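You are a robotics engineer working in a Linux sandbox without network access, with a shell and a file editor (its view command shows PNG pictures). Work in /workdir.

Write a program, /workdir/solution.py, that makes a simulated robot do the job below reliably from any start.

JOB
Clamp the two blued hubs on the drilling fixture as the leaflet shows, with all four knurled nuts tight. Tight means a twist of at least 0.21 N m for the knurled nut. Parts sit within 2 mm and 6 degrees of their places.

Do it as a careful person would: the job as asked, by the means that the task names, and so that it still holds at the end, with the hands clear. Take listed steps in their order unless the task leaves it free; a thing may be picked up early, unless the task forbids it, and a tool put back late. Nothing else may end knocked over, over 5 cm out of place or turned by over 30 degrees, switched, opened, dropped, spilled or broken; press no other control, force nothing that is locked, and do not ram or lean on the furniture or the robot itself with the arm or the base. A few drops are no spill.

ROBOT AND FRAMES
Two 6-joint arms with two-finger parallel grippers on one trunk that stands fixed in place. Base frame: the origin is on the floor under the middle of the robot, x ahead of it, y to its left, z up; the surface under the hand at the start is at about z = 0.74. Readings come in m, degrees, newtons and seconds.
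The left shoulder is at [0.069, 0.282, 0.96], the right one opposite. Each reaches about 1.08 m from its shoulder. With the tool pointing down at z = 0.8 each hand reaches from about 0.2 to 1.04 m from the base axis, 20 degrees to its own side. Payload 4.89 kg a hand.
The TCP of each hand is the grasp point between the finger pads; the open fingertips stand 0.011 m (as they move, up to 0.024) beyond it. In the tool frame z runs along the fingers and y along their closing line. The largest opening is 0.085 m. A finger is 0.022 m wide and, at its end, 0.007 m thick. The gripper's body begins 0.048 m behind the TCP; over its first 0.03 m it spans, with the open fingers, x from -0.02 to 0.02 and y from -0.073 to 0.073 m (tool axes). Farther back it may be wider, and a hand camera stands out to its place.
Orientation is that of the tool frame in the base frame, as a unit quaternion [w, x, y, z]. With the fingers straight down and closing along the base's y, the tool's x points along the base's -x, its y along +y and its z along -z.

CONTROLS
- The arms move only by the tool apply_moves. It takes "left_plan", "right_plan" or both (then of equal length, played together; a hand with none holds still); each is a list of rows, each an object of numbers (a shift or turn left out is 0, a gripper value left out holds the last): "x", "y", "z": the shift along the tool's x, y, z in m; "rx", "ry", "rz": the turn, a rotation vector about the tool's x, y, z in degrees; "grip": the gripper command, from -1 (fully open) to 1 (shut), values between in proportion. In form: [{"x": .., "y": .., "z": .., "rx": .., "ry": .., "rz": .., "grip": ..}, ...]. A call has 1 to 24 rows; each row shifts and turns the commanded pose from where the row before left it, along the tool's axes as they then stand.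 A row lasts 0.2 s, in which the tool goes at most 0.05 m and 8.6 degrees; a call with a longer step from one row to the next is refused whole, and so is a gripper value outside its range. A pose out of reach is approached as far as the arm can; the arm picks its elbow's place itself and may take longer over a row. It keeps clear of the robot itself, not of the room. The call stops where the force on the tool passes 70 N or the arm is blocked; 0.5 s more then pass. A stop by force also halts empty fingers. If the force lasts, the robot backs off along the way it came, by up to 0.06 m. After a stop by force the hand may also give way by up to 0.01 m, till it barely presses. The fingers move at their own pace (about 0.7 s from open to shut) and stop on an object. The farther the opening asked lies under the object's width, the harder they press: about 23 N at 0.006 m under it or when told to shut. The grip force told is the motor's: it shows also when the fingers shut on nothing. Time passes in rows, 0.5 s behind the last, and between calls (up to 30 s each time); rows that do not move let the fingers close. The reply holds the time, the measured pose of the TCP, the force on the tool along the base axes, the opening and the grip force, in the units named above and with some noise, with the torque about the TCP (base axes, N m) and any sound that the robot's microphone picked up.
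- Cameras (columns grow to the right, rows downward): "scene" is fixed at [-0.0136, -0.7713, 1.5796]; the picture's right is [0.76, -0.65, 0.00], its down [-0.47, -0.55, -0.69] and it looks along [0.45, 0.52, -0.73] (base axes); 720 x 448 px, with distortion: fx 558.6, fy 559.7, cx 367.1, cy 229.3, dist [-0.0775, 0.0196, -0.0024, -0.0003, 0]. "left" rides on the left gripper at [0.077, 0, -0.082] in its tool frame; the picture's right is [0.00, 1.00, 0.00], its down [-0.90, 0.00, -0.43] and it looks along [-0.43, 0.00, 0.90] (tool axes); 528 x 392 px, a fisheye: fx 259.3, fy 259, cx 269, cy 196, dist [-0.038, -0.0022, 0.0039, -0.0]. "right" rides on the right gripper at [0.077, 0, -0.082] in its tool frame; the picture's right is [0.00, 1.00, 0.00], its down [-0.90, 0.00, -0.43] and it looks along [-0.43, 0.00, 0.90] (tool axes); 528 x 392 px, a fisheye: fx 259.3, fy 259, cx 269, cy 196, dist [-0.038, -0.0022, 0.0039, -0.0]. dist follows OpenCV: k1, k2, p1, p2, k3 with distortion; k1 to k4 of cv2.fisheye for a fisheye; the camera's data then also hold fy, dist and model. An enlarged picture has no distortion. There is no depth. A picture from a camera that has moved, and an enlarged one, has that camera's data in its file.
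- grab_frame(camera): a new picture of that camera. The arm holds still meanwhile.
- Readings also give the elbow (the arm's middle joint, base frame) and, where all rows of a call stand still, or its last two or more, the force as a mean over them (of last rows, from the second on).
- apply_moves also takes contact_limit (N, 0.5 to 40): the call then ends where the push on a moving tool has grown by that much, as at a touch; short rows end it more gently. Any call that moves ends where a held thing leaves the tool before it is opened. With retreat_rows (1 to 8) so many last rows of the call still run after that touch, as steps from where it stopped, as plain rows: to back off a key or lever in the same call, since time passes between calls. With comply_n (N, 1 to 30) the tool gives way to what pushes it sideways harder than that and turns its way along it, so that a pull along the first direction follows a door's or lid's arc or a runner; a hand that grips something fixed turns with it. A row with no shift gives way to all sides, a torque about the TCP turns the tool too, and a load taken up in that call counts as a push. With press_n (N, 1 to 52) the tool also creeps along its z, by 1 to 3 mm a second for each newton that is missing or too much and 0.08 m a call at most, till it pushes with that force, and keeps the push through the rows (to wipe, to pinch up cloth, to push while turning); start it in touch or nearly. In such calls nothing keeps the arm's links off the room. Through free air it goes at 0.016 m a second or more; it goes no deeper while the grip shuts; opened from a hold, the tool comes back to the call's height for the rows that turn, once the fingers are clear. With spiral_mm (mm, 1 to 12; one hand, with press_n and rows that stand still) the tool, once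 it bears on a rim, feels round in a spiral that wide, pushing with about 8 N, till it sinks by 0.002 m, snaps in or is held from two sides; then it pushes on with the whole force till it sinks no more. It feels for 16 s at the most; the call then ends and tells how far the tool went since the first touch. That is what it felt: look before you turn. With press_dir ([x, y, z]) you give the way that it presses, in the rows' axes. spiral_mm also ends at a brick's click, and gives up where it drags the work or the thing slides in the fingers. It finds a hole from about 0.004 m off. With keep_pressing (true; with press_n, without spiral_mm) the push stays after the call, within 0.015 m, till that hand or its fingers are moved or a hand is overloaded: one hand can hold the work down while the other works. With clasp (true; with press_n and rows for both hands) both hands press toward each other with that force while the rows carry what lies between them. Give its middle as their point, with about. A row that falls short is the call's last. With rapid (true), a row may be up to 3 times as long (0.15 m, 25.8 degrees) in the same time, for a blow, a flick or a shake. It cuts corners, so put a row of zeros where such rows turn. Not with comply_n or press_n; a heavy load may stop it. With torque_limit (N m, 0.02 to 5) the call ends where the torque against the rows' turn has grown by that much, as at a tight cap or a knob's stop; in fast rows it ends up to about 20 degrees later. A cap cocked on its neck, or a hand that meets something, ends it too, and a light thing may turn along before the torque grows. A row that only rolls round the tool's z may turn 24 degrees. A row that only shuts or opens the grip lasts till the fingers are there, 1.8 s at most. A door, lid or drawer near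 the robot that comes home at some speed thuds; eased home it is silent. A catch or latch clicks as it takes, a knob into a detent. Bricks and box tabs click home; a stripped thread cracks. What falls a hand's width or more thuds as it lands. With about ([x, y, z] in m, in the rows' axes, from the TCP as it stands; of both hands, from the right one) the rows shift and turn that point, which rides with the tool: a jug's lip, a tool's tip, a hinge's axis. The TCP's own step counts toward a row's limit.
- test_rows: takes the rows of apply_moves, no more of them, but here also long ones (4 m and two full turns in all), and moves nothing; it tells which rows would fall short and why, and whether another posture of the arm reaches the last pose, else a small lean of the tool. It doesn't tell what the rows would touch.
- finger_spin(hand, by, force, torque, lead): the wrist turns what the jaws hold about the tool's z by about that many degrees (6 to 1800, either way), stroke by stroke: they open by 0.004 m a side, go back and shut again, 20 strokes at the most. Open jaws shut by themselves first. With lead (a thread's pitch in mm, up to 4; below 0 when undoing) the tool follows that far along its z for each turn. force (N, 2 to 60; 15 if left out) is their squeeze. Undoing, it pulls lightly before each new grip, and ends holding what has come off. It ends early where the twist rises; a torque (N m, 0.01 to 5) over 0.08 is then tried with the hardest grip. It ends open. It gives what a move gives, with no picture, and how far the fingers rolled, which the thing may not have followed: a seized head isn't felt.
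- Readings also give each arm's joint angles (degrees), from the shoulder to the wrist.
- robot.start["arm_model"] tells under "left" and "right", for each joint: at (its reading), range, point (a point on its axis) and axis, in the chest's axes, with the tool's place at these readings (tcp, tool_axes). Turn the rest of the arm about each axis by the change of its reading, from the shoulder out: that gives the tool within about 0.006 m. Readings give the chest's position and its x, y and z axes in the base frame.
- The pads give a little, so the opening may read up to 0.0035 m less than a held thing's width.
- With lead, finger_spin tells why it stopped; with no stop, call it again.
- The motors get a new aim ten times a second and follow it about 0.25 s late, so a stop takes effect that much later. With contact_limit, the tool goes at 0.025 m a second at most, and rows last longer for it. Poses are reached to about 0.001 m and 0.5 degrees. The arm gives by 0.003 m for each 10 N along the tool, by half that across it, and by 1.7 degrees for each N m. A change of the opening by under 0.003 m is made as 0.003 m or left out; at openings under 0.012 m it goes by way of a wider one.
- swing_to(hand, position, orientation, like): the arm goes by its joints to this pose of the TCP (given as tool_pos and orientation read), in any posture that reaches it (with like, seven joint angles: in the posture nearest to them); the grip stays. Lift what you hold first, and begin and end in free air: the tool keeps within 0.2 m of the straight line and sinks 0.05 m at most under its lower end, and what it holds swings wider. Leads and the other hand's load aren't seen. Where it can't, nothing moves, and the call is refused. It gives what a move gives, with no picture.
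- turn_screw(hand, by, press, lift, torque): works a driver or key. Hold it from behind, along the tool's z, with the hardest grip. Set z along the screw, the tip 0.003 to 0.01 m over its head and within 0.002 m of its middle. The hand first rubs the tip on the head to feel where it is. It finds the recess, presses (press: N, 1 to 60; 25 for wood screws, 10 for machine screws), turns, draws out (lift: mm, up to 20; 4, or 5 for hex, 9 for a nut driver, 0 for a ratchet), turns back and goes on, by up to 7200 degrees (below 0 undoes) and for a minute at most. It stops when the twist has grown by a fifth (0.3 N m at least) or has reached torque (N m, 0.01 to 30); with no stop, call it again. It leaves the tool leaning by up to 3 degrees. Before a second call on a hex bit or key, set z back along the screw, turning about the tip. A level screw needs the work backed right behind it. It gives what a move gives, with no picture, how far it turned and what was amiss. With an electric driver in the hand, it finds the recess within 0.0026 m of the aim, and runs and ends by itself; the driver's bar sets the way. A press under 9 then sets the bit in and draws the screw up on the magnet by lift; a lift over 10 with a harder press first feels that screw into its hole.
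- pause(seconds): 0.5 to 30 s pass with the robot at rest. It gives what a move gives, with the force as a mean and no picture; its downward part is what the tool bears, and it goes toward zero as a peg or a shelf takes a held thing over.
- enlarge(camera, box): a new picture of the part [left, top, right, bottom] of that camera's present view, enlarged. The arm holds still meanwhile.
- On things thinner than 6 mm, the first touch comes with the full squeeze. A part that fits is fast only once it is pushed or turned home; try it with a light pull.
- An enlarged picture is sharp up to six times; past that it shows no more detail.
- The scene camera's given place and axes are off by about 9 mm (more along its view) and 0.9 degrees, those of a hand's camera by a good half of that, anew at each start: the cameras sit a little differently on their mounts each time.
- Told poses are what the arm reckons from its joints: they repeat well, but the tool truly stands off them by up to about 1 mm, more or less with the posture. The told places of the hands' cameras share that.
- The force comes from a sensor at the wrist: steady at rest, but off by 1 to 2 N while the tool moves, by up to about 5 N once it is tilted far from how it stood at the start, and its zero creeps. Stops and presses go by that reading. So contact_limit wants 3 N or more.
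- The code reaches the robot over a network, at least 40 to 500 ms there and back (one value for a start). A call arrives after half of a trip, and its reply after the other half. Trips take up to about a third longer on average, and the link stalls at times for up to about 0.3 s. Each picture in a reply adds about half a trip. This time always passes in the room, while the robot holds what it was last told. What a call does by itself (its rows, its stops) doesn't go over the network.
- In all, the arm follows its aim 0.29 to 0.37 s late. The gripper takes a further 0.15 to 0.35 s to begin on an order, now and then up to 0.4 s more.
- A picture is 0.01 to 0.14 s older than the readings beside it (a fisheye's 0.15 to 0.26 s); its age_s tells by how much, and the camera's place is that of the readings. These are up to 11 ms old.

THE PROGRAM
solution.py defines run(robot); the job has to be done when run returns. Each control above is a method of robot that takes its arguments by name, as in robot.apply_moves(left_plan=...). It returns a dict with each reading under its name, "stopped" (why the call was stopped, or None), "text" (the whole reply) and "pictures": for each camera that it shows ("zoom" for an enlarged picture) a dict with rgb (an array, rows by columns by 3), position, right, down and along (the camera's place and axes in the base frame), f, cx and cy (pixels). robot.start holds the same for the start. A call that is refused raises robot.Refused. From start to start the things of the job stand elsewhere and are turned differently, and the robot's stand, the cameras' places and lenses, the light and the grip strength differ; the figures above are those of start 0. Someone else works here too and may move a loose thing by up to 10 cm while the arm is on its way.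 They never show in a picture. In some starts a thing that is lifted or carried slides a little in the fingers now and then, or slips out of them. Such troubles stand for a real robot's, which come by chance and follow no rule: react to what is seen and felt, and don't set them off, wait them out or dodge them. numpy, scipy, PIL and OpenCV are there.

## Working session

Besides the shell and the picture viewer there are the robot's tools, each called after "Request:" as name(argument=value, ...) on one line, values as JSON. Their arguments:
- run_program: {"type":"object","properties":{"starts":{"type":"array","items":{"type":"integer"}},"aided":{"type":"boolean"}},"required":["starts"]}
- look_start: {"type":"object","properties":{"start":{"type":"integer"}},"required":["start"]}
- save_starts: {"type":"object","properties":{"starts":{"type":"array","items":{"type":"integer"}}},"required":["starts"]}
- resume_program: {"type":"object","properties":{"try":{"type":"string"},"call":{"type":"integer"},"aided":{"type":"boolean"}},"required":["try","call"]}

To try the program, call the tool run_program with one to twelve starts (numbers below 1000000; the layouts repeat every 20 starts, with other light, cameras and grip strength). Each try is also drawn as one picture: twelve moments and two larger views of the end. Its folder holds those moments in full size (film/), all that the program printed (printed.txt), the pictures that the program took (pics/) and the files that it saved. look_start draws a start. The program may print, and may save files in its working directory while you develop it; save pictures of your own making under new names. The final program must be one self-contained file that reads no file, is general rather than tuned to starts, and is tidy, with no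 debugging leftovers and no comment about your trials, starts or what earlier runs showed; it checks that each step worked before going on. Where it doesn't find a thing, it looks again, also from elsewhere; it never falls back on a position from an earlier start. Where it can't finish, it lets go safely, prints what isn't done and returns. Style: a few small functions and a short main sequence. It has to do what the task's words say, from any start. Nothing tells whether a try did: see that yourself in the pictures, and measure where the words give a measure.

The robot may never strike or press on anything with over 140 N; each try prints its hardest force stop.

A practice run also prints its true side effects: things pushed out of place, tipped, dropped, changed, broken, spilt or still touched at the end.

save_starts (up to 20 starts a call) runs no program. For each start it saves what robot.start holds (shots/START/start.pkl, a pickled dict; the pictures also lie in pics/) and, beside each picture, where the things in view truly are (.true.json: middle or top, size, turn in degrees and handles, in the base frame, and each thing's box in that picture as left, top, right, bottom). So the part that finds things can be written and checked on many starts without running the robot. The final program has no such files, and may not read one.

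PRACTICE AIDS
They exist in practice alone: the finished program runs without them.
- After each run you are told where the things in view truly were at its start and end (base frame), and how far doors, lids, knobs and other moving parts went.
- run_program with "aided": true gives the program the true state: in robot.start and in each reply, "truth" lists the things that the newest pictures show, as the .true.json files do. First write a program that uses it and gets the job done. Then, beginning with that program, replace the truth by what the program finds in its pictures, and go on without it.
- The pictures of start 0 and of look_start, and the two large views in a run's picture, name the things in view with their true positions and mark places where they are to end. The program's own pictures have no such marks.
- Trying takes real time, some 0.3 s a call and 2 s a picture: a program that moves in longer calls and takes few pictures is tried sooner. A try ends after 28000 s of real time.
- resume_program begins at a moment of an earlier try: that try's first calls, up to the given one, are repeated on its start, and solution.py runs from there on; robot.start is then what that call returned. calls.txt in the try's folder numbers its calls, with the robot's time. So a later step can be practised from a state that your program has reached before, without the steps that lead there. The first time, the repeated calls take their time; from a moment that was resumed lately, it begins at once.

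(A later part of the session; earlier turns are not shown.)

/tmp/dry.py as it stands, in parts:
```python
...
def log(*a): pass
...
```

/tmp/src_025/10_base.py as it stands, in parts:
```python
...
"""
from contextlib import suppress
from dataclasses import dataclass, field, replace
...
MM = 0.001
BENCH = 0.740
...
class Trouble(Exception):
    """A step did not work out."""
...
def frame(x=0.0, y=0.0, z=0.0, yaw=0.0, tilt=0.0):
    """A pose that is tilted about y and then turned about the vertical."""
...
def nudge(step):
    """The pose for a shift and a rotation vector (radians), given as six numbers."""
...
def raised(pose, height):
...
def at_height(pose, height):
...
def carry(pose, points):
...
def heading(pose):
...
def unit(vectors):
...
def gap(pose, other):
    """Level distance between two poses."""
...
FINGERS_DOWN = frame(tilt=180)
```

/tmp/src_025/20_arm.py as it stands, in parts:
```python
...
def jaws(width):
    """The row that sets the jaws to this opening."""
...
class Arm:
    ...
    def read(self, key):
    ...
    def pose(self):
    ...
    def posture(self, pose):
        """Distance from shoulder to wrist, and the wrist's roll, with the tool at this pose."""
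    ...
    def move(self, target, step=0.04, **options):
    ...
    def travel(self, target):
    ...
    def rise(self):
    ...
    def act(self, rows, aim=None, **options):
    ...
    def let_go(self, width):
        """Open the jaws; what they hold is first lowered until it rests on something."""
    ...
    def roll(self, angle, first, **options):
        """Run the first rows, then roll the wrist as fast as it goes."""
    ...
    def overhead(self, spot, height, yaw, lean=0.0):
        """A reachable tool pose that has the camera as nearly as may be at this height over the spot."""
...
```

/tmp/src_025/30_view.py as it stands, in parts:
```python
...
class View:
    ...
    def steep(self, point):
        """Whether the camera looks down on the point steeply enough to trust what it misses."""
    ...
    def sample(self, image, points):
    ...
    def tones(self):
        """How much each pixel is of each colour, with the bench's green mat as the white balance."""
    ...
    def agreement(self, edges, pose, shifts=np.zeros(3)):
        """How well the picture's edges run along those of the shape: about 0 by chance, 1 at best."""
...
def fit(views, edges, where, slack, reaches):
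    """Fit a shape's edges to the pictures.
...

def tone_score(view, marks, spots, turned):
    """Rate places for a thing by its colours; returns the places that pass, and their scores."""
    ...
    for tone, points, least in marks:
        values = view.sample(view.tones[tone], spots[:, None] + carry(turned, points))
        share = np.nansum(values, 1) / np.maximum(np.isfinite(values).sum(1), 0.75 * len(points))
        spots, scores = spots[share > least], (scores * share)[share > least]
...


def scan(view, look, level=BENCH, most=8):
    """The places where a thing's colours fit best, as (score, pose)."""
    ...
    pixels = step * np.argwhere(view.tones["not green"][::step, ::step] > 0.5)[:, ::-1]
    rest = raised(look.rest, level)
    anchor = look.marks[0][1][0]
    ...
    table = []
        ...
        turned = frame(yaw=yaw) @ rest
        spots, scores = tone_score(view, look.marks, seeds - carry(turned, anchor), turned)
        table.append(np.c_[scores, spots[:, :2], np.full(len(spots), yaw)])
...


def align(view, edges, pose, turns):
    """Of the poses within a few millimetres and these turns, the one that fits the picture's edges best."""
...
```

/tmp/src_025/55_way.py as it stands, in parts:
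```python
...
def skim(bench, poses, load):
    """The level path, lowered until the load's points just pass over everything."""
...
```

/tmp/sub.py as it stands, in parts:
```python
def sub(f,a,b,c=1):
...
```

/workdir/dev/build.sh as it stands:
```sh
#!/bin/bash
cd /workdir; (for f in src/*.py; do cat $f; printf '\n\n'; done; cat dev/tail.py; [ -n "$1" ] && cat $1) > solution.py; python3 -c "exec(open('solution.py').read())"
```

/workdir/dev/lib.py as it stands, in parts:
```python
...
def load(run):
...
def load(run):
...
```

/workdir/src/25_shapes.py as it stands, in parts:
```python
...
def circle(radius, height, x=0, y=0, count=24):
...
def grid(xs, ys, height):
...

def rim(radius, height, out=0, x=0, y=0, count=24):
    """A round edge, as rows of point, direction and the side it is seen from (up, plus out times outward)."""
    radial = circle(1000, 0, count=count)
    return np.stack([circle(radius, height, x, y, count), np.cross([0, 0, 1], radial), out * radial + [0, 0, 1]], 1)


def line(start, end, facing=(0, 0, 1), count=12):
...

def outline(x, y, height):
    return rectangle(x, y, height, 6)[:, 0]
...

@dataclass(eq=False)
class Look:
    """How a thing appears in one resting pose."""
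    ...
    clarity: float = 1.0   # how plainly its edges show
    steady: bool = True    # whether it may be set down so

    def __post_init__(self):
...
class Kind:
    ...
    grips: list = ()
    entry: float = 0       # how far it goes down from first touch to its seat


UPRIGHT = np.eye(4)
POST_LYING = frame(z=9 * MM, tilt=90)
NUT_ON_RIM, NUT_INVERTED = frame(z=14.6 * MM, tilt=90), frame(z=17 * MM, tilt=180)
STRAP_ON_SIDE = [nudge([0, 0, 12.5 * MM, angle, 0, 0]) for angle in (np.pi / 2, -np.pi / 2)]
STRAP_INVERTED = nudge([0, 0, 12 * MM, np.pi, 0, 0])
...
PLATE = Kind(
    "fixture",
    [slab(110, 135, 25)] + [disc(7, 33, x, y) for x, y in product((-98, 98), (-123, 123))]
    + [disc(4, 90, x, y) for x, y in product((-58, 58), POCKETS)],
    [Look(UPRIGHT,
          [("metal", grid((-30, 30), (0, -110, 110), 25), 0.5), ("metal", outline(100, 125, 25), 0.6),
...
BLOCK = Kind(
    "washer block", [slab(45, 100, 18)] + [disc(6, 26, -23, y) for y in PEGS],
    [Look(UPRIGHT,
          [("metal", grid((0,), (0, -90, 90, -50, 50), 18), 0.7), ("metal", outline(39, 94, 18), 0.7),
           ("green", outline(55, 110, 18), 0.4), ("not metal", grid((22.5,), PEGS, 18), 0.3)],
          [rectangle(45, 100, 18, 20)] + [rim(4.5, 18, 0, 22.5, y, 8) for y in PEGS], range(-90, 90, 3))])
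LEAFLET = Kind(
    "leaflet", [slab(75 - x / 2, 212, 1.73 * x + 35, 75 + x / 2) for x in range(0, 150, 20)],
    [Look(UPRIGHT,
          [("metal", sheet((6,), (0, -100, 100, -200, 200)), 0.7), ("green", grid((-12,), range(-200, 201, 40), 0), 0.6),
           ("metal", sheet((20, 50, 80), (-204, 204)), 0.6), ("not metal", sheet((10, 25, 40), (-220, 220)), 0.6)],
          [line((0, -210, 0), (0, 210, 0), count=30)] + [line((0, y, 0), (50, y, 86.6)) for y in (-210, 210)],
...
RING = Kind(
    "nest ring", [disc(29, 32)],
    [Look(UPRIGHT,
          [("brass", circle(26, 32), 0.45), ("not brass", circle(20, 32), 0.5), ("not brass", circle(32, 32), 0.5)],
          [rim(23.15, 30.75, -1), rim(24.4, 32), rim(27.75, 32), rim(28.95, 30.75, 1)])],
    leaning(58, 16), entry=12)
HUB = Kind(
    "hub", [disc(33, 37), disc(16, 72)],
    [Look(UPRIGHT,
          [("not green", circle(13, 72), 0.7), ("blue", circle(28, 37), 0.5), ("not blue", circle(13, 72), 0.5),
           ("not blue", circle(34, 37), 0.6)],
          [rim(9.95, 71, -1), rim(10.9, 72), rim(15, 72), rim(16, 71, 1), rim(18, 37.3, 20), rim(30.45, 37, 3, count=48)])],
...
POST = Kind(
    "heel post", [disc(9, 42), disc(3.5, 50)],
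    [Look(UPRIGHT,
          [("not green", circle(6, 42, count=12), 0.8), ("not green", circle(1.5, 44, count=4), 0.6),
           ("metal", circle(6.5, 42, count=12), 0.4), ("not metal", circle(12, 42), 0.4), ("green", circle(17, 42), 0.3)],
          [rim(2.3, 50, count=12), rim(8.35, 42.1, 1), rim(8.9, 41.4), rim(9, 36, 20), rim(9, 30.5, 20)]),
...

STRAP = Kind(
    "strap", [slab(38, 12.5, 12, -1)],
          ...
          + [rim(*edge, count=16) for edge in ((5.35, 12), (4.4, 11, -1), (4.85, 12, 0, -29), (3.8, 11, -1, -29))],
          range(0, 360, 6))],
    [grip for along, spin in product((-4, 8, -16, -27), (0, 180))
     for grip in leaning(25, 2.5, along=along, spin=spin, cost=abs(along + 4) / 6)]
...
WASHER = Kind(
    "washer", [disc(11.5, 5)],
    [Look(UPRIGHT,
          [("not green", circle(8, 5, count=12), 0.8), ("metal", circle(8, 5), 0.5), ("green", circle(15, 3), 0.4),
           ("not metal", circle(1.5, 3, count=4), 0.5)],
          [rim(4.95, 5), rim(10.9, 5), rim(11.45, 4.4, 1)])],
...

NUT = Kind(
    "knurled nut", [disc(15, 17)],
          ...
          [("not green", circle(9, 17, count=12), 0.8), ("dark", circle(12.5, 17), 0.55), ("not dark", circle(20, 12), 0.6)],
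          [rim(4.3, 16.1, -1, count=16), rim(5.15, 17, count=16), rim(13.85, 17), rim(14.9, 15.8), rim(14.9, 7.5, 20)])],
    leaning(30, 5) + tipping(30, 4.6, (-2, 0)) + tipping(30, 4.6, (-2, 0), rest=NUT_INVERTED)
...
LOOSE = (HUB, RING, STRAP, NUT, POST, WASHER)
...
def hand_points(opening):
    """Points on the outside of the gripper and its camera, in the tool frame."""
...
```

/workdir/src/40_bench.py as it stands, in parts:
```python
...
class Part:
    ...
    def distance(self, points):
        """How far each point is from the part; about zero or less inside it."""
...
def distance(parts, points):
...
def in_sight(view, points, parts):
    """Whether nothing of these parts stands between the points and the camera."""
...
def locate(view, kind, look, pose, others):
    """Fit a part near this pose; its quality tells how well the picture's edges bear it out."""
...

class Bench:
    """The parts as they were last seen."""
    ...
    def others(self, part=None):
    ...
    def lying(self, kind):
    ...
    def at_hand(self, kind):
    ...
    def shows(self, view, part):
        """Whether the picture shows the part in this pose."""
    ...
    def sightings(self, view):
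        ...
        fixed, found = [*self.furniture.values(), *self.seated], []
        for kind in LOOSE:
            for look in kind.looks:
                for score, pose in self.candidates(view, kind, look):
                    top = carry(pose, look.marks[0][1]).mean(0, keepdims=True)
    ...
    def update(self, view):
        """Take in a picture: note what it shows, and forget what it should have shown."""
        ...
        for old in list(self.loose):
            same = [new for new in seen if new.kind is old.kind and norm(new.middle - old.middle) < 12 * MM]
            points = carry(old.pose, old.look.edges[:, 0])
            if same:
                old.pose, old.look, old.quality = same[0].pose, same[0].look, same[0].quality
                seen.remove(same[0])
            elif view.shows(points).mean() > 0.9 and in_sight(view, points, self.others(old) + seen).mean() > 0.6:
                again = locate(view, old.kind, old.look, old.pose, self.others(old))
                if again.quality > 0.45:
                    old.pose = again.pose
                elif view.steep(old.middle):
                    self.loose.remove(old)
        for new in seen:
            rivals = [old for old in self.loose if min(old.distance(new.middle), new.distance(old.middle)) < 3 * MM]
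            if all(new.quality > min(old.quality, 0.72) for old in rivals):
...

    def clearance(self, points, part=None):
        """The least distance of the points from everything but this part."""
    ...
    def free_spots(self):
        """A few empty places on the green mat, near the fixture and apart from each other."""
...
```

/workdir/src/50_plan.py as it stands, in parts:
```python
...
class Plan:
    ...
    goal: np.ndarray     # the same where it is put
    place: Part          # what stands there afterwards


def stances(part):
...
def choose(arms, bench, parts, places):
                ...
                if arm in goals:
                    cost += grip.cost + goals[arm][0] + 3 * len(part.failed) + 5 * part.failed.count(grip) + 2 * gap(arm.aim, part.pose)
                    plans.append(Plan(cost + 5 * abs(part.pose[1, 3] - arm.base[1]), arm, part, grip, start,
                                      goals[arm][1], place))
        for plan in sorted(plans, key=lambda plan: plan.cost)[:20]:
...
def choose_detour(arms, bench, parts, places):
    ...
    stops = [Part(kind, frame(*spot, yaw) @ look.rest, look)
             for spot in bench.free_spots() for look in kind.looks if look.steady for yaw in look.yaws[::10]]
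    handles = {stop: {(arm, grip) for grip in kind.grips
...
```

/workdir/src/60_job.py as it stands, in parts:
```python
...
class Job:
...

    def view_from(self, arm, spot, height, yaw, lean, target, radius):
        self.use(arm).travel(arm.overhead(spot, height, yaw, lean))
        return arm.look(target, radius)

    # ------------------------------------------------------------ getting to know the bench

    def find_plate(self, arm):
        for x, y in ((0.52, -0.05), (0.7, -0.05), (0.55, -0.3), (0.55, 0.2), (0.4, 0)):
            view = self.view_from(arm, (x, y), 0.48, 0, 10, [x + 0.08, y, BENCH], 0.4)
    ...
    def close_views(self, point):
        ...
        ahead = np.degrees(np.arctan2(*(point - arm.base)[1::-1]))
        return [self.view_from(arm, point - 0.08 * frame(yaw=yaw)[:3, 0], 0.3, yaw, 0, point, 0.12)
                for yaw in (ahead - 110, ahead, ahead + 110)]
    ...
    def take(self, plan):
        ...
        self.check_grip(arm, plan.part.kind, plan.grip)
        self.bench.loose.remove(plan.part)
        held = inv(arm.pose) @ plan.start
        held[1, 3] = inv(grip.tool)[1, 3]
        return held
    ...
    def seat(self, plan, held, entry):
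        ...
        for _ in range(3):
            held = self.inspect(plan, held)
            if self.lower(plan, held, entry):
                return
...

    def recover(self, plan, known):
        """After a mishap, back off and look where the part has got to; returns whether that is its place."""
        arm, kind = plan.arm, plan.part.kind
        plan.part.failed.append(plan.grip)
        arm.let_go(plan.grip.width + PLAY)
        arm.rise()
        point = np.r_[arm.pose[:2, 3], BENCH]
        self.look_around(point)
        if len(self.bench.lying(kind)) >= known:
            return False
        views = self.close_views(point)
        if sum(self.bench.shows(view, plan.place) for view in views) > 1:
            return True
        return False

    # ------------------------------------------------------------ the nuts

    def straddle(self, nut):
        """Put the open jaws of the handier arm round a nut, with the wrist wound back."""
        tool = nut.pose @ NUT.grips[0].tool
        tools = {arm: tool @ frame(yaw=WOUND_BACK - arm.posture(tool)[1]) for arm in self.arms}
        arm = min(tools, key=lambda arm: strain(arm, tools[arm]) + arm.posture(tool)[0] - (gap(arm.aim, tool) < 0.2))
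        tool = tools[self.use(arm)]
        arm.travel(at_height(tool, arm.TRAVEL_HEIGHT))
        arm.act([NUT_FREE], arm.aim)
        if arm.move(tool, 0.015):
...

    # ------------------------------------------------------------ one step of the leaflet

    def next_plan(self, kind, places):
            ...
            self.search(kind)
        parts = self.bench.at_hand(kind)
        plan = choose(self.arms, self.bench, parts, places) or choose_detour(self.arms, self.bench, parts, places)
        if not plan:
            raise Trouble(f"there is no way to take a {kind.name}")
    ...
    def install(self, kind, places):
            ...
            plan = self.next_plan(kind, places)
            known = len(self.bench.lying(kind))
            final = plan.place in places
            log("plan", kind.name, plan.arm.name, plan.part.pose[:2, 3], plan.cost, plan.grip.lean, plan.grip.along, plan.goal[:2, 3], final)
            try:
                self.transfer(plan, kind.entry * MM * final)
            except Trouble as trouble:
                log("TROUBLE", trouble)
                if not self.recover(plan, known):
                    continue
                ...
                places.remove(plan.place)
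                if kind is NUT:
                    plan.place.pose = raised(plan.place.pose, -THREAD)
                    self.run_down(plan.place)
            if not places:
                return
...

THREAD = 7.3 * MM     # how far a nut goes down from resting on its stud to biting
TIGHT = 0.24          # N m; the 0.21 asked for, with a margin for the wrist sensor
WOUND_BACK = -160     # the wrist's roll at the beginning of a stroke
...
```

```bash
cd /workdir; cat > /tmp/e.py <<'EOF'
exec(open('/tmp/sub.py').read())
sub('25_shapes.py','''    steady: bool = True    # whether it may be set down so
''','''    fallen: bool = False   # whether it lies so only after a fall
''')
sub('50_plan.py',' if look.steady','')
sub('25_shapes.py','''def rim(radius, height, out=0, x=0, y=0, count=24):
    """A round edge, as rows of point, direction and the side it is seen from (up, plus out times outward)."""
    radial = circle(1000, 0, count=count)
    return np.stack([circle(radius, height, x, y, count), np.cross([0, 0, 1], radial), out * radial + [0, 0, 1]], 1)
''','''def rim(radius, height, out=0, x=0, y=0, count=24, up=1):
    """A round edge, as rows of point, direction and the side it is seen from (so much outward and upward)."""
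    radial = circle(1000, 0, count=count)
    return np.stack([circle(radius, height, x, y, count), np.cross([0, 0, 1], radial), out * radial + [0, 0, up]], 1)
''')
sub('25_shapes.py','''def outline(x, y, height):''','''def prism(profile, half):
    """The edges of a profile (x and z, anticlockwise) that is drawn out along y, each as seen from both its faces."""
    edges = []
    for (x0, z0), (x1, z1) in zip(profile, profile[1:] + profile[:1]):
        face, count = (z1 - z0, 0, x0 - x1), int(np.hypot(x1 - x0, z1 - z0) / 8) + 1
        edges += [line((x0, y, z0), (x1, y, z1), facing, count) for y in (-half, half) for facing in (face, (0, y, 0))]
        edges += [line((x, -half, z), (x, half, z), face, 4) for x, z in ((x0, z0), (x1, z1))]
    return edges


def outline(x, y, height):''')
sub('25_shapes.py','''@dataclass(eq=False)
class Grip:''','''def fallen(rest, inside, round_it, edges, yaws=range(0, 360, 6)):
    """The look of a dark part after a fall, from points within it and a level ring of points round these."""
    outside = inside.mean(0) + round_it @ rest[:3, :3]
    return Look(rest, [("dark", inside, 0.6), ("not dark", outside, 0.5)], edges, yaws, fallen=True)


@dataclass(eq=False)
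class Grip:''')
sub('25_shapes.py','''    entry: float = 0       # how far it goes down from first touch to its seat
''','''    entry: float = 0       # how far it goes down from first touch to its seat

    @cached_property
    def points(self):
        return np.vstack([look.edges[:, 0] for look in self.looks])
''')
sub('25_shapes.py','''STRAP = Kind(''','''STRAP_EDGES = (prism([(-39, 0), (37, 0), (37, 4), (17, 12), (-39, 12)], 12.4)
               + [rim(radius, z, 0, x, up=z - 6, count=12) for radius, x in ((5.35, 0), (4.85, -29)) for z in (0, 12)])

STRAP = Kind(''')
sub('25_shapes.py','''          range(0, 360, 6))],
    [grip for along''','''          range(0, 360, 6)),
     *(fallen(rest, grid((-13, -35, 12, 33), (0, -9, 9), 3), outline(43, half, 0), STRAP_EDGES)
       for rest, half in ((STRAP_INVERTED, 17), (STRAP_ON_SIDE[0], 14), (STRAP_ON_SIDE[1], 14)))],
    [grip for along''')
sub('25_shapes.py','''NUT = Kind(''','''NUT_EDGES = ([rim(radius, z, out, up=1) for radius, z, out in ((4.3, 16.1, -1), (5.15, 17, 0), (13.85, 17, 1))]
             + [rim(radius, z, out, up=-1) for radius, z, out in ((4.3, 0.9, -1), (5.15, 0, 0), (9.2, 0, 0), (10, 0.8, 1),
                                                                  (13.85, 7, 0))]
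             + [rim(14.9, z, 1, up=up) for z, up in ((15.9, 0.3), (8, -0.3))])
NUT_FLANKS = [line((0, y * r, low), (0, y * r, high), (-1, 0, 0), 5) for y in (-1, 1) for r, low, high in ((10, 1, 6), (15, 8, 16))]

NUT = Kind(''')
sub('25_shapes.py','''rim(14.9, 15.8), rim(14.9, 7.5, 20)])],''','''rim(14.9, 15.8), rim(14.9, 7.5, 20)]),
     fallen(NUT_ON_RIM, circle(11, 12, count=12), circle(21, 0), NUT_EDGES + NUT_FLANKS),
     fallen(NUT_INVERTED, circle(11, 12, count=12), circle(21, 0), NUT_EDGES, range(1))],''')
# ---- views
sub('30_view.py','''def tone_score(view, marks, spots, turned):''','''def tone_score(views, marks, spots, turned):''')
sub('30_view.py','''        values = view.sample(view.tones[tone], spots[:, None] + carry(turned, points))
        share = np.nansum(values, 1) / np.maximum(np.isfinite(values).sum(1), 0.75 * len(points))''','''        values = np.hstack([view.sample(view.tones[tone], spots[:, None] + carry(turned, points)) for view in views])
        share = np.nansum(values, 1) / np.maximum(np.isfinite(values).sum(1), 0.75 * values.shape[1])''')
sub('30_view.py','tone_score(view, look.marks,','tone_score([view], look.marks,')
sub('30_view.py','def scan(view, look, level=BENCH, most=8):','def scan(view, look, most=8):')
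sub('30_view.py','rest = raised(look.rest, level)','rest = raised(look.rest, BENCH)')
sub('30_view.py','''def align(view,''','''def trace(views, look, rest, seeds):
    """For each turn of a thing that rests so on any ground: its best pose by the edges, as (rating, pose)."""
    marks = [mark for mark in look.marks if mark[0] not in ("green", "not metal")]
    tone, points, _ = marks[0]
    seeds, _ = tone_score(views, [(tone, np.zeros((1, 3)), 0.5)], seeds, UPRIGHT)
    for yaw in look.yaws:
        turned = frame(yaw=yaw) @ rest
        spots, scores = tone_score(views, marks, seeds - carry(turned, points[0]), turned)
        if len(spots):
            spots, middle = spots[scores > 0.8 * scores.max()], spots[scores.argmax()]
            ratings = np.mean([view.agreement(look.edges, frame(*middle) @ turned, spots - middle) for view in views], 0)
            yield ratings.max() / look.clarity, frame(*spots[ratings.argmax()]) @ turned


def align(view,''')
# ---- bench
sub('40_bench.py','''class Bench:''','''def settle(views, kind, look, pose):
    """Fit a part to several pictures; it leaves its height and tilt only where that fits clearly better."""
    middle = frame(*Part(kind, pose).middle)

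    def where(numbers, _=None):
        return middle @ nudge(numbers) @ inv(middle) @ pose

    found = []
    for freedom, handicap in ((1e-6, 0.0), (1.0, 0.05)):
        slack = np.array([4 * MM, 4 * MM, 4 * MM * freedom, 0.2 * freedom, 0.2 * freedom, 0.15])
        fitted = where(fit(views, look.edges, where, slack, (2, 1.2, 0.8, 0.5)))
        quality = np.mean([view.agreement(look.edges, fitted) for view in views]) / look.clarity
        found.append(Part(kind, fitted, look, quality - handicap))
    return max(found, key=lambda part: part.quality)


class Bench:''')
sub('40_bench.py','''        for kind in LOOSE:
            for look in kind.looks:
''','''        for kind in LOOSE:
            for look in (look for look in kind.looks if not look.fallen):
''')
sub('40_bench.py','''    def clearance(self''','''    def hunt(self, views, kind, point):
        """The best fit for a fallen part round a point; it may lie any way up, on other things or against them."""
        near = [other for other in self.others() if other.distance(point) < 0.14]
        levels = {round(other.pose[2, 3] + solid[5], 3) for other in near for solid in other.kind.solids
                  if solid[2:5].max() > 12 * MM and other.kind is not LEAFLET}
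        floor = grid(np.arange(-90, 90), np.arange(-90, 90), 0) + [*point[:2], 0]
        hopes = []
        for look, level in product(kind.looks, levels | {BENCH}):
            for tilt in range(-48, 49, 12) if len(look.yaws) > 1 else [0]:
                rest = frame(tilt=tilt) @ look.rest
                rest = raised(rest, level - carry(rest, kind.points)[:, 2].min())
                seeds = floor + [0, 0, carry(rest, look.marks[0][1][0])[2]]
                hopes += [(*hope, look) for hope in trace(views, look, rest, seeds[distance(near, seeds) > 2 * MM])]
        found = [settle(views, kind, look, pose) for _, pose, look in sorted(hopes, key=lambda hope: -hope[0])[:12]]
        return max((part for part in found if distance(near, part.middle) > MM), key=lambda part: part.quality, default=None)

    def clearance(self''')
s=open('src/40_bench.py').read()
a=s.index("            same = [new for new in seen"); b=s.index("        for new in seen:")
s=s[:a]+'''            same = [new for new in seen if new.kind is old.kind and norm(new.middle - old.middle) < 12 * MM]
            seen = [new for new in seen if new not in same]
            points = carry(old.pose, old.look.edges[:, 0])
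            plain = view.shows(points).mean() > 0.9 and in_sight(view, points, self.others(old) + seen).mean() > 0.6
            if same and not old.look.fallen:
                old.pose, old.look, old.quality = same[0].pose, same[0].look, same[0].quality
            elif plain:
                again = locate(view, old.kind, old.look, old.pose, self.others(old))
                if again.quality > 0.45:
                    old.pose = again.pose
                elif view.steep(old.middle):
                    self.loose.remove(old)
'''+s[b:]
open('src/40_bench.py','w').write(s)
EOF
python3 /tmp/e.py; cat > /tmp/t.py <<'EOF'
exec(open('/workdir/dev/lib.py').read())
S=load('025_start102')
V=[S[i][1] for i in (101,102,104)]
B=Bench(); t=time.time()
p=B.hunt(V,NUT,np.array([.47,.33,.74])); print(time.time()-t,p.pose,p.quality,NUT.looks.index(p.look))
for l in NUT.looks: q=settle(V,NUT,l,frame(.484,.3536,BENCH)@l.rest); print(q.quality,q.pose[:3,3])
EOF
python3 /tmp/t.py
```

```text
3.510868787765503 [[-1.    -0.017 -0.     0.484]
 [-0.017  1.    -0.     0.354]
 [ 0.    -0.    -1.     0.757]
 [ 0.     0.     0.     1.   ]] 0.798453261325741 2
0.7689418324807962 [0.484 0.354 0.74 ]
-0.008661686687070999 [0.483 0.353 0.756]
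0.7924398095554026 [0.484 0.354 0.757]
```

```bash
cd /workdir; cat > /tmp/e.py <<'EOF'
exec(open('/tmp/sub.py').read())
f='src/60_job.py'; s=open(f).read()
def cut(a,b,new):
    global s
    i=s.index(a); j=s.index(b,i); s=s[:i]+new+s[j:]
cut('    def view_from(','    # ------------------------------------------------------------ getting','''    def view_from(self, arm, spot, height, yaw, lean, target, radius):
        """Look at the target from over the spot, or from as near to there as the arm gets."""
        self.use(arm)
        with suppress(Trouble):
            arm.travel(arm.overhead(spot, height, yaw, lean))
        return arm.look(target, radius)

''')
s=s.replace('point - 0.08 * frame(yaw=yaw)[:3, 0], 0.3, yaw, 0, point, 0.12)','point - 0.085 * frame(yaw=yaw)[:3, 0], 0.28, yaw, 0, point, 0.12)')
s=s.replace('''            held = self.inspect(plan, held)
''','''            held = self.inspect(plan, held) if entry else held
''')
s=s.replace('''        self.bench.loose.remove(plan.part)
''','''        self.bench.loose.remove(plan.part)
        plan.taken = True
''')
cut('    def recover(','    # ------------------------------------------------------------ the nuts','''    def recover(self, plan, known):
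        """After a mishap, back off and look where the part has got to; returns whether that is its place."""
        arm, part, bench = plan.arm, plan.part, self.bench
        part.failed.append(plan.grip)
        arm.let_go(plan.grip.width + PLAY)
        arm.rise()
        point = np.r_[arm.pose[:2, 3], BENCH]
        self.look_around(point)
        hints = [other for other in bench.lying(part.kind) if other is part or other not in known]
        if hints and not plan.taken and len(part.failed) < 2:
            return False
        bench.loose = [other for other in bench.loose if other not in hints]
        for spot in [hint.middle for hint in hints] + [point, *(point + circle(140, 0, count=5))]:
            views = self.close_views(spot)
            if plan.taken and sum(bench.shows(view, plan.place) for view in views) > 1:
                return True
            found = bench.hunt(views, part.kind, spot)
            log("hunt", spot / MM, found and (found.middle * 1000).round(1).tolist(), found and found.quality, found and part.kind.looks.index(found.look), found and np.degrees(np.arccos(found.pose[2, 2].clip(-1, 1))))
            if found and found.quality > 0.5:
                hints = [replace(found, failed=part.failed)]
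                break
        bench.loose += hints
        return False

''')
cut('    def straddle(','    # ------------------------------------------------------------ one step','''    @contextmanager
    def straddle(self, nut):
        """Put the open jaws of the handier arm round a nut, with the wrist wound back, and take them off after."""
        tool = at_height(nut.pose, NUT_HOME) @ NUT.grips[0].tool
        tools = {arm: tool @ frame(yaw=WOUND_BACK - arm.posture(tool)[1]) for arm in self.arms}
        arm = min(tools, key=lambda arm: strain(arm, tools[arm]) + arm.posture(tool)[0] - (gap(arm.aim, tool) < 0.2))
        self.use(arm).travel(at_height(tools[arm], arm.TRAVEL_HEIGHT))
        arm.act([NUT_FREE], arm.aim)
        try:
            if arm.move(tools[arm], 0.015):
                raise Trouble("the fingers met something at a nut")
            yield arm
        finally:
            arm.act([NUT_FREE])
            arm.rise()

    def run_down(self, nut):
        """Spin a nut down its stud by long strokes of the wrist, until it bites."""
        with self.straddle(nut) as arm:
            for stroke in range(9):
                bites = arm.roll(-2 * WOUND_BACK, [NUT_SHUT, {"z": 1.5 * MM}], torque_limit=0.2)
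                self.check_grip(arm, NUT, NUT.grips[0])
                if bites:
                    break
                arm.roll(2 * WOUND_BACK, [NUT_FREE, {"z": -1.5 * MM}])
            log("rundown", stroke, arm.posture(arm.aim)[1], bites and bites[:90])
        nut.pose = at_height(nut.pose, NUT_HOME)

    def pull_tight(self, nut):
        """Turn a nut on in small steps; returns whether it is home and the wrist, at rest, felt the full twist."""
        with self.straddle(nut) as arm:
            arm.act([{}, {}])
            zero, twists = arm.read("moment")[2], [0]
            arm.act([NUT_SHUT] + [{"rz": 8}] * 15, torque_limit=0.4)
            while twists[-1] < TIGHT and len(twists) < 40:
                arm.act([{"rz": 3}, {}, {}])
                twists.append(arm.read("moment")[2] - zero)
            log("pull", np.array(twists[1:]) * 100, arm.read("grip_force"))
        home = Part(NUT, at_height(nut.pose, NUT_HOME))
        return twists[-1] >= TIGHT and self.bench.shows(arm.look(home.middle, 0.055), home)

    def tighten(self, nut):
        for _ in range(4):
            with suppress(Trouble):
                if self.pull_tight(nut):
                    self.tight.append(nut)
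                    return
                self.run_down(nut)

''')
s=s.replace('''        parts = self.bench.at_hand(kind)
        plan = choose''','''        parts = self.bench.at_hand(kind)
        parts = [part for part in parts if self.bench.furniture[PLATE].distance(part.middle) < 0.02] or parts
        plan = choose''')
s=s.replace("known = len(self.bench.lying(kind))","known = self.bench.lying(kind)")
s=s.replace('''                self.transfer(plan, kind.entry * MM * final)
''','''                self.transfer(plan, kind.entry * MM * final)
                if final and kind is NUT:
                    self.run_down(plan.place)
''')
s=s.replace('''                if kind is NUT:
                    plan.place.pose = raised(plan.place.pose, -THREAD)
                    self.run_down(plan.place)
''','')
s=s.replace("THREAD = 7.3 * MM     # how far a nut goes down from resting on its stud to biting\n","NUT_HOME = BENCH + 73.2 * MM    # where a nut bites\n")
s=s.replace("plan.grip.lean, plan.grip.along, plan.goal[:2, 3], final)","plan.grip.width * 1000, plan.grip.lean, plan.grip.along, plan.goal[:2, 3], final or kind.looks.index(plan.place.look))")
open(f,'w').write(s)
sub('10_base.py','from contextlib import suppress','from contextlib import contextmanager, suppress')
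sub('50_plan.py','''    place: Part          # what stands there afterwards
''','''    place: Part          # what stands there afterwards
    taken: bool = False  # whether the jaws got hold of the part
''')
sub('50_plan.py','''                    cost += grip.cost + goals[arm][0] + 3 * len(part.failed) + 5 * part.failed.count(grip) + 2 * gap(arm.aim, part.pose)
                    plans.append(Plan(cost + 5 * abs(part.pose[1, 3] - arm.base[1]), arm, part, grip, start,
                                      goals[arm][1], place))''','''                    cost += grip.cost + goals[arm][0] + 3 * len(part.failed) + 5 * part.failed.count(grip)
                    cost += 2 * gap(arm.aim, start) + 4 * gap(start, place.pose) + 5 * abs(start[1, 3] - arm.base[1])
                    plans.append(Plan(cost, arm, part, grip, start, goals[arm][1], place))''')
EOF
python3 /tmp/e.py; dev/build.sh; time python3 /tmp/dry.py 0 4 8 10 15 17 18
```

```text
0 | True | 34 | way 3s rows 465 step 0.025 turn 7.9 clear 0.012 roll 132 | DETOUR strap r c10 l0 w76 [ 0.58 -0.26]
4 | True | 25 | way 3s rows 467 step 0.025 turn 7.7 clear 0.016 roll 144
8 | True | 35 | way 3s rows 490 step 0.025 turn 7.7 clear 0.016 roll 149 | DETOUR heel post l c13 l-30 w18 [0.99 0.12]
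10 | True | 25 | way 3s rows 426 step 0.025 turn 5.8 clear 0.016 roll 80 | strap l c27 l-30 w25 [ 0.29 -0.42]
15 | True | 33 | way 3s rows 456 step 0.025 turn 7.5 clear 0.017 roll 147 | DETOUR strap r c10 l0 w76 [ 0.72 -0.23]
17 | True | 23 | way 3s rows 415 step 0.025 turn 7.7 clear 0.012 roll 101
18 | True | 24 | way 3s rows 466 step 0.025 turn 7.9 clear 0.014 roll 145
real	3m19.992s
user	3m22.252s
sys	0m1.035s
```

```bash
cd /workdir; cat > /tmp/drop.py <<'EOF'

_seat = Job.seat
DROPS = {}
def drop_point(job, where, rng):
    if where == 'plate':
        return carry(job.plate, [rng.uniform(-.1, .1), rng.uniform(-.12, .12), 0])
    if where == 'edge':
        d = rng.uniform(0.0, 0.035)
        return carry(job.plate, [[-.11 - d, rng.uniform(-.12, .12), 0], [rng.uniform(-.1, .1), .135 + d, 0], [rng.uniform(-.1, .1), -.135 - d, 0]][rng.integers(3)])
    if where == 'block':
        return carry(job.bench.furniture[BLOCK].pose, [rng.uniform(-.04, .04), rng.uniform(-.09, .09), 0])
    return job.bench.free_spots()[rng.integers(4)]
def seat(self, plan, held, entry):
    todo = DROPS.get(plan.part.kind, [])
    if not (entry and todo and not getattr(self, 'just', False)):
        self.just = self.just and not entry if hasattr(self, 'just') else False
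        return _seat(self, plan, held, entry)
    where, tilt, extra = todo.pop(0); arm = plan.arm; self.just = True
    for _ in range(30):
        p = drop_point(self, where, RNG)
        tool = frame(yaw=heading(arm.aim) + RNG.uniform(-60, 60), tilt=tilt) @ FINGERS_DOWN
        tool[:3, 3] = p - (tool @ held)[:3, 3]
        load = np.vstack([hand_points(0.085), carry(held, plan.part.kind.points)])
        d = np.r_[unit(RNG.normal(size=2)), 0] * 0.02
        path = skim(self.bench, [frame(*d * k) @ tool for k in range(-3, 5)], load)
        path = [raised(q, extra) for q in path]
        if all(strain(arm, q) < 10 for q in path): break
    arm.travel(path[0])
    rows = arm.rows(path[1:]); rows[1].update(jaws(plan.grip.width + 0.03))
    arm.act(rows, path[-1])
    log('DROP', plan.part.kind.name, where, p / MM, (path[3] @ held)[2, 3] / MM)
    raise Trouble('dropped')
Job.seat = seat
def _run(robot):
    global RNG
    RNG = np.random.default_rng(int(abs(robot.start['right_tool_pos'][0] + robot.start['left_tool_pos'][1]) * 1e4) + SEED)
    job = Job(robot); job.run_down = lambda nut: None
    job.explore()
    for kind, x, height in STEPS:
        if kind in SKIP: continue
        places = job.places(kind, x, height)
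        if kind in FREE:
            places = [Part(kind, frame(*s)) for s in job.bench.free_spots()[4:4 + len(places)]]
        try: job.install(kind, places)
        except Trouble as t: log('TROUBLE FAILED', t); print('failed', t)
    job.withdraw()
EOF
cat /tmp/drop.py > /tmp/p.py; cat >> /tmp/p.py <<'EOF'
SEED = 0; SKIP = (RING, HUB); FREE = (STRAP, WASHER)
DROPS.update({POST: [('plate', 0, 0), ('edge', 0, 0), ('edge', 15, 0), ('plate', 15, 0)], STRAP: [('mat', 50, 0.03), ('edge', 0, 0)], WASHER: [('block', 0, 0), ('plate', 0, 0)], NUT: [('mat', 50, 0.02), ('mat', 30, 0.0), ('plate', 0, 0), ('edge', 20, 0)]})
EOF
dev/build.sh /tmp/p.py
```

```text
(no output)
```

Request:
run_program(starts=[1,2,3])

```text
start 1: the program ran to its end; ended at 2335 s after 926 calls; force stops 0; side effects: fx nut2 on the floor; fx nut0 is still touched; picture: runs/029_start1/film.png
truly, at the start (base frame, m): nest ring middle [0.372, -0.028, 0.756], turned -104.0 degrees; blued hub middle [0.381, -0.459, 0.776], turned -37.0 degrees; nest ring middle [0.796, 0.15, 0.756], turned -42.0 degrees; blued hub middle [0.446, -0.313, 0.776], turned 63.0 degrees; heel post middle [0.42, 0.279, 0.765], turned -70.0 degrees; strap clamp middle [0.698, -0.227, 0.746], turned 171.0 degrees; thick washer middle [0.507, 0.257, 0.768], turned -82.0 degrees; heel post middle [0.471, 0.323, 0.765], turned 25.0 degrees; strap clamp middle [0.581, -0.329, 0.746], turned -17.0 degrees; thick washer middle [0.514, 0.207, 0.768], turned -82.0 degrees; heel post middle [0.549, 0.383, 0.765], turned 173.0 degrees; strap clamp middle [0.576, -0.562, 0.746], turned 15.0 degrees; thick washer middle [0.521, 0.158, 0.768], turned -82.0 degrees; heel post middle [0.683, -0.088, 0.765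], turned 85.0 degrees; strap clamp middle [0.677, -0.407, 0.746], turned -87.0 degrees; thick washer middle [0.527, 0.108, 0.768], turned -82.0 degrees
truly, at the end (base frame, m): nest ring middle [0.372, -0.028, 0.756], turned -104.0 degrees; blued hub middle [0.381, -0.459, 0.776], turned -37.0 degrees; nest ring middle [0.796, 0.15, 0.756], turned -42.0 degrees; blued hub middle [0.446, -0.31, 0.776], turned 75.0 degrees; heel post middle [0.632, -0.085, 0.779], turned -64.0 degrees; strap clamp middle [0.437, 0.12, 0.746], turned 90.0 degrees; thick washer middle [0.701, -0.38, 0.742], turned -173.0 degrees; heel post middle [0.632, -0.215, 0.779], turned -99.0 degrees; strap clamp middle [0.498, -0.401, 0.746], turned 90.0 degrees; thick washer middle [0.599, -0.36, 0.742], turned -94.0 degrees; heel post middle [0.458, -0.085, 0.779], turned -174.0 degrees; strap clamp middle [0.657, 0.12, 0.746], turned 90.0 degrees; thick washer middle [0.72, -0.28, 0.742], turned -118.0 degrees; heel post middle [0.458, -0.215, 0.779], turned -135.0 degrees; strap clamp middle [0.36, -0.361, 0.746], turned 90.0 degrees; thick washer middle [0.449, 0.175, 0.742], turned -57.0 degrees
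failed there is no way to take a washer
failed there is no way to take a knurled nut

start 2: the program ran to its end; ended at 2230 s after 863 calls; force stops 0; side effects: fx nut1 on the floor; picture: runs/029_start2/film.png
truly, at the start (base frame, m): nest ring middle [0.385, 0.128, 0.756], turned -118.0 degrees; blued hub middle [0.45, -0.372, 0.776], turned -88.0 degrees; nest ring middle [0.573, 0.37, 0.756], turned 29.0 degrees; blued hub middle [0.39, -0.488, 0.776], turned 53.0 degrees; heel post middle [0.671, 0.098, 0.765], turned 44.0 degrees; strap clamp middle [0.381, -0.281, 0.746], turned 155.0 degrees; thick washer middle [0.547, 0.214, 0.768], turned -93.0 degrees; heel post middle [0.8, 0.171, 0.765], turned 113.0 degrees; strap clamp middle [0.634, -0.379, 0.746], turned 87.0 degrees; thick washer middle [0.544, 0.164, 0.768], turned -93.0 degrees; heel post middle [0.399, -0.021, 0.765], turned 2.0 degrees; strap clamp middle [0.605, -0.525, 0.746], turned 10.0 degrees; thick washer middle [0.541, 0.114, 0.768], turned -93.0 degrees; heel post middle [0.468, 0.112, 0.765], turned -7.0 degrees; strap clamp middle [0.805, -0.426, 0.746], turned 97.0 degrees; thick washer middle [0.539, 0.064, 0.768], turned -93.0 degrees
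truly, at the end (base frame, m): nest ring middle [0.385, 0.128, 0.756], turned -118.0 degrees; blued hub middle [0.459, -0.376, 0.776], turned -100.0 degrees; nest ring middle [0.573, 0.37, 0.756], turned 29.0 degrees; blued hub middle [0.39, -0.488, 0.776], turned 53.0 degrees; heel post middle [0.458, -0.215, 0.779], turned -168.0 degrees; strap clamp middle [0.52, -0.52, 0.746], turned 89.0 degrees; thick washer middle [0.68, 0.12, 0.742], turned -60.0 degrees; heel post middle [0.632, -0.085, 0.779], turned 97.0 degrees; strap clamp middle [0.398, 0.22, 0.746], turned 90.0 degrees; thick washer middle [0.586, 0.154, 0.76], turned -123.0 degrees; heel post middle [0.458, -0.085, 0.779], turned 2.0 degrees; strap clamp middle [0.677, -0.46, 0.746], turned 90.0 degrees; thick washer middle [0.66, -0.361, 0.742], turned -113.0 degrees; heel post middle [0.632, -0.215, 0.779], turned 131.0 degrees; strap clamp middle [0.779, 0.139, 0.746], turned 90.0 degrees; thick washer middle [0.561, -0.218, 0.755], turned -67.0 degrees
failed there is no way to take a washer
failed there is no way to take a knurled nut

start 3: the program ran to its end; ended at 2207 s after 959 calls; force stops 0; side effects: odd marker was pushed out of place; picture: runs/029_start3/film.png
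truly, at the start (base frame, m): nest ring middle [0.319, 0.172, 0.756], turned 86.0 degrees; blued hub middle [0.402, -0.28, 0.776], turned 10.0 degrees; nest ring middle [0.289, 0.02, 0.756], turned -92.0 degrees; blued hub middle [0.515, -0.366, 0.776], turned 157.0 degrees; heel post middle [0.355, 0.104, 0.765], turned 95.0 degrees; strap clamp middle [0.61, -0.016, 0.746], turned -169.0 degrees; thick washer middle [0.492, 0.275, 0.768], turned -90.0 degrees; heel post middle [0.468, 0.068, 0.765], turned 93.0 degrees; strap clamp middle [0.293, -0.105, 0.746], turned -38.0 degrees; thick washer middle [0.492, 0.225, 0.768], turned -90.0 degrees; heel post middle [0.588, 0.22, 0.765], turned -21.0 degrees; strap clamp middle [0.583, -0.231, 0.746], turned -49.0 degrees; thick washer middle [0.492, 0.175, 0.768], turned -90.0 degrees; heel post middle [0.376, 0.197, 0.765], turned -173.0 degrees; strap clamp middle [0.528, -0.474, 0.746], turned -74.0 degrees; thick washer middle [0.492, 0.125, 0.768], turned -90.0 degrees
truly, at the end (base frame, m): nest ring middle [0.319, 0.172, 0.756], turned 86.0 degrees; blued hub middle [0.402, -0.28, 0.776], turned 10.0 degrees; nest ring middle [0.289, 0.02, 0.756], turned -92.0 degrees; blued hub middle [0.515, -0.366, 0.776], turned 157.0 degrees; heel post middle [0.358, -0.035, 0.779], turned 95.0 degrees; strap clamp middle [0.697, -0.299, 0.746], turned -90.0 degrees; thick washer middle [0.492, 0.274, 0.768], turned -103.0 degrees; heel post middle [0.6, -0.318, 0.749], turned 151.0 degrees; strap clamp middle [0.47, -0.257, 0.746], turned -99.0 degrees; thick washer middle [0.492, 0.224, 0.768], turned -90.0 degrees; heel post middle [0.358, -0.165, 0.779], turned 148.0 degrees; strap clamp middle [0.583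, -0.231, 0.746], turned -50.0 degrees; thick washer middle [0.464, 0.053, 0.742], turned 14.0 degrees; heel post middle [0.532, -0.035, 0.779], turned 34.0 degrees; strap clamp middle [0.638, -0.4, 0.746], turned 90.0 degrees; thick washer middle [0.511, 0.172, 0.76], turned -80.0 degrees
failed no heel post was found
failed there is no way to take a strap
failed there is no way to take a washer
```

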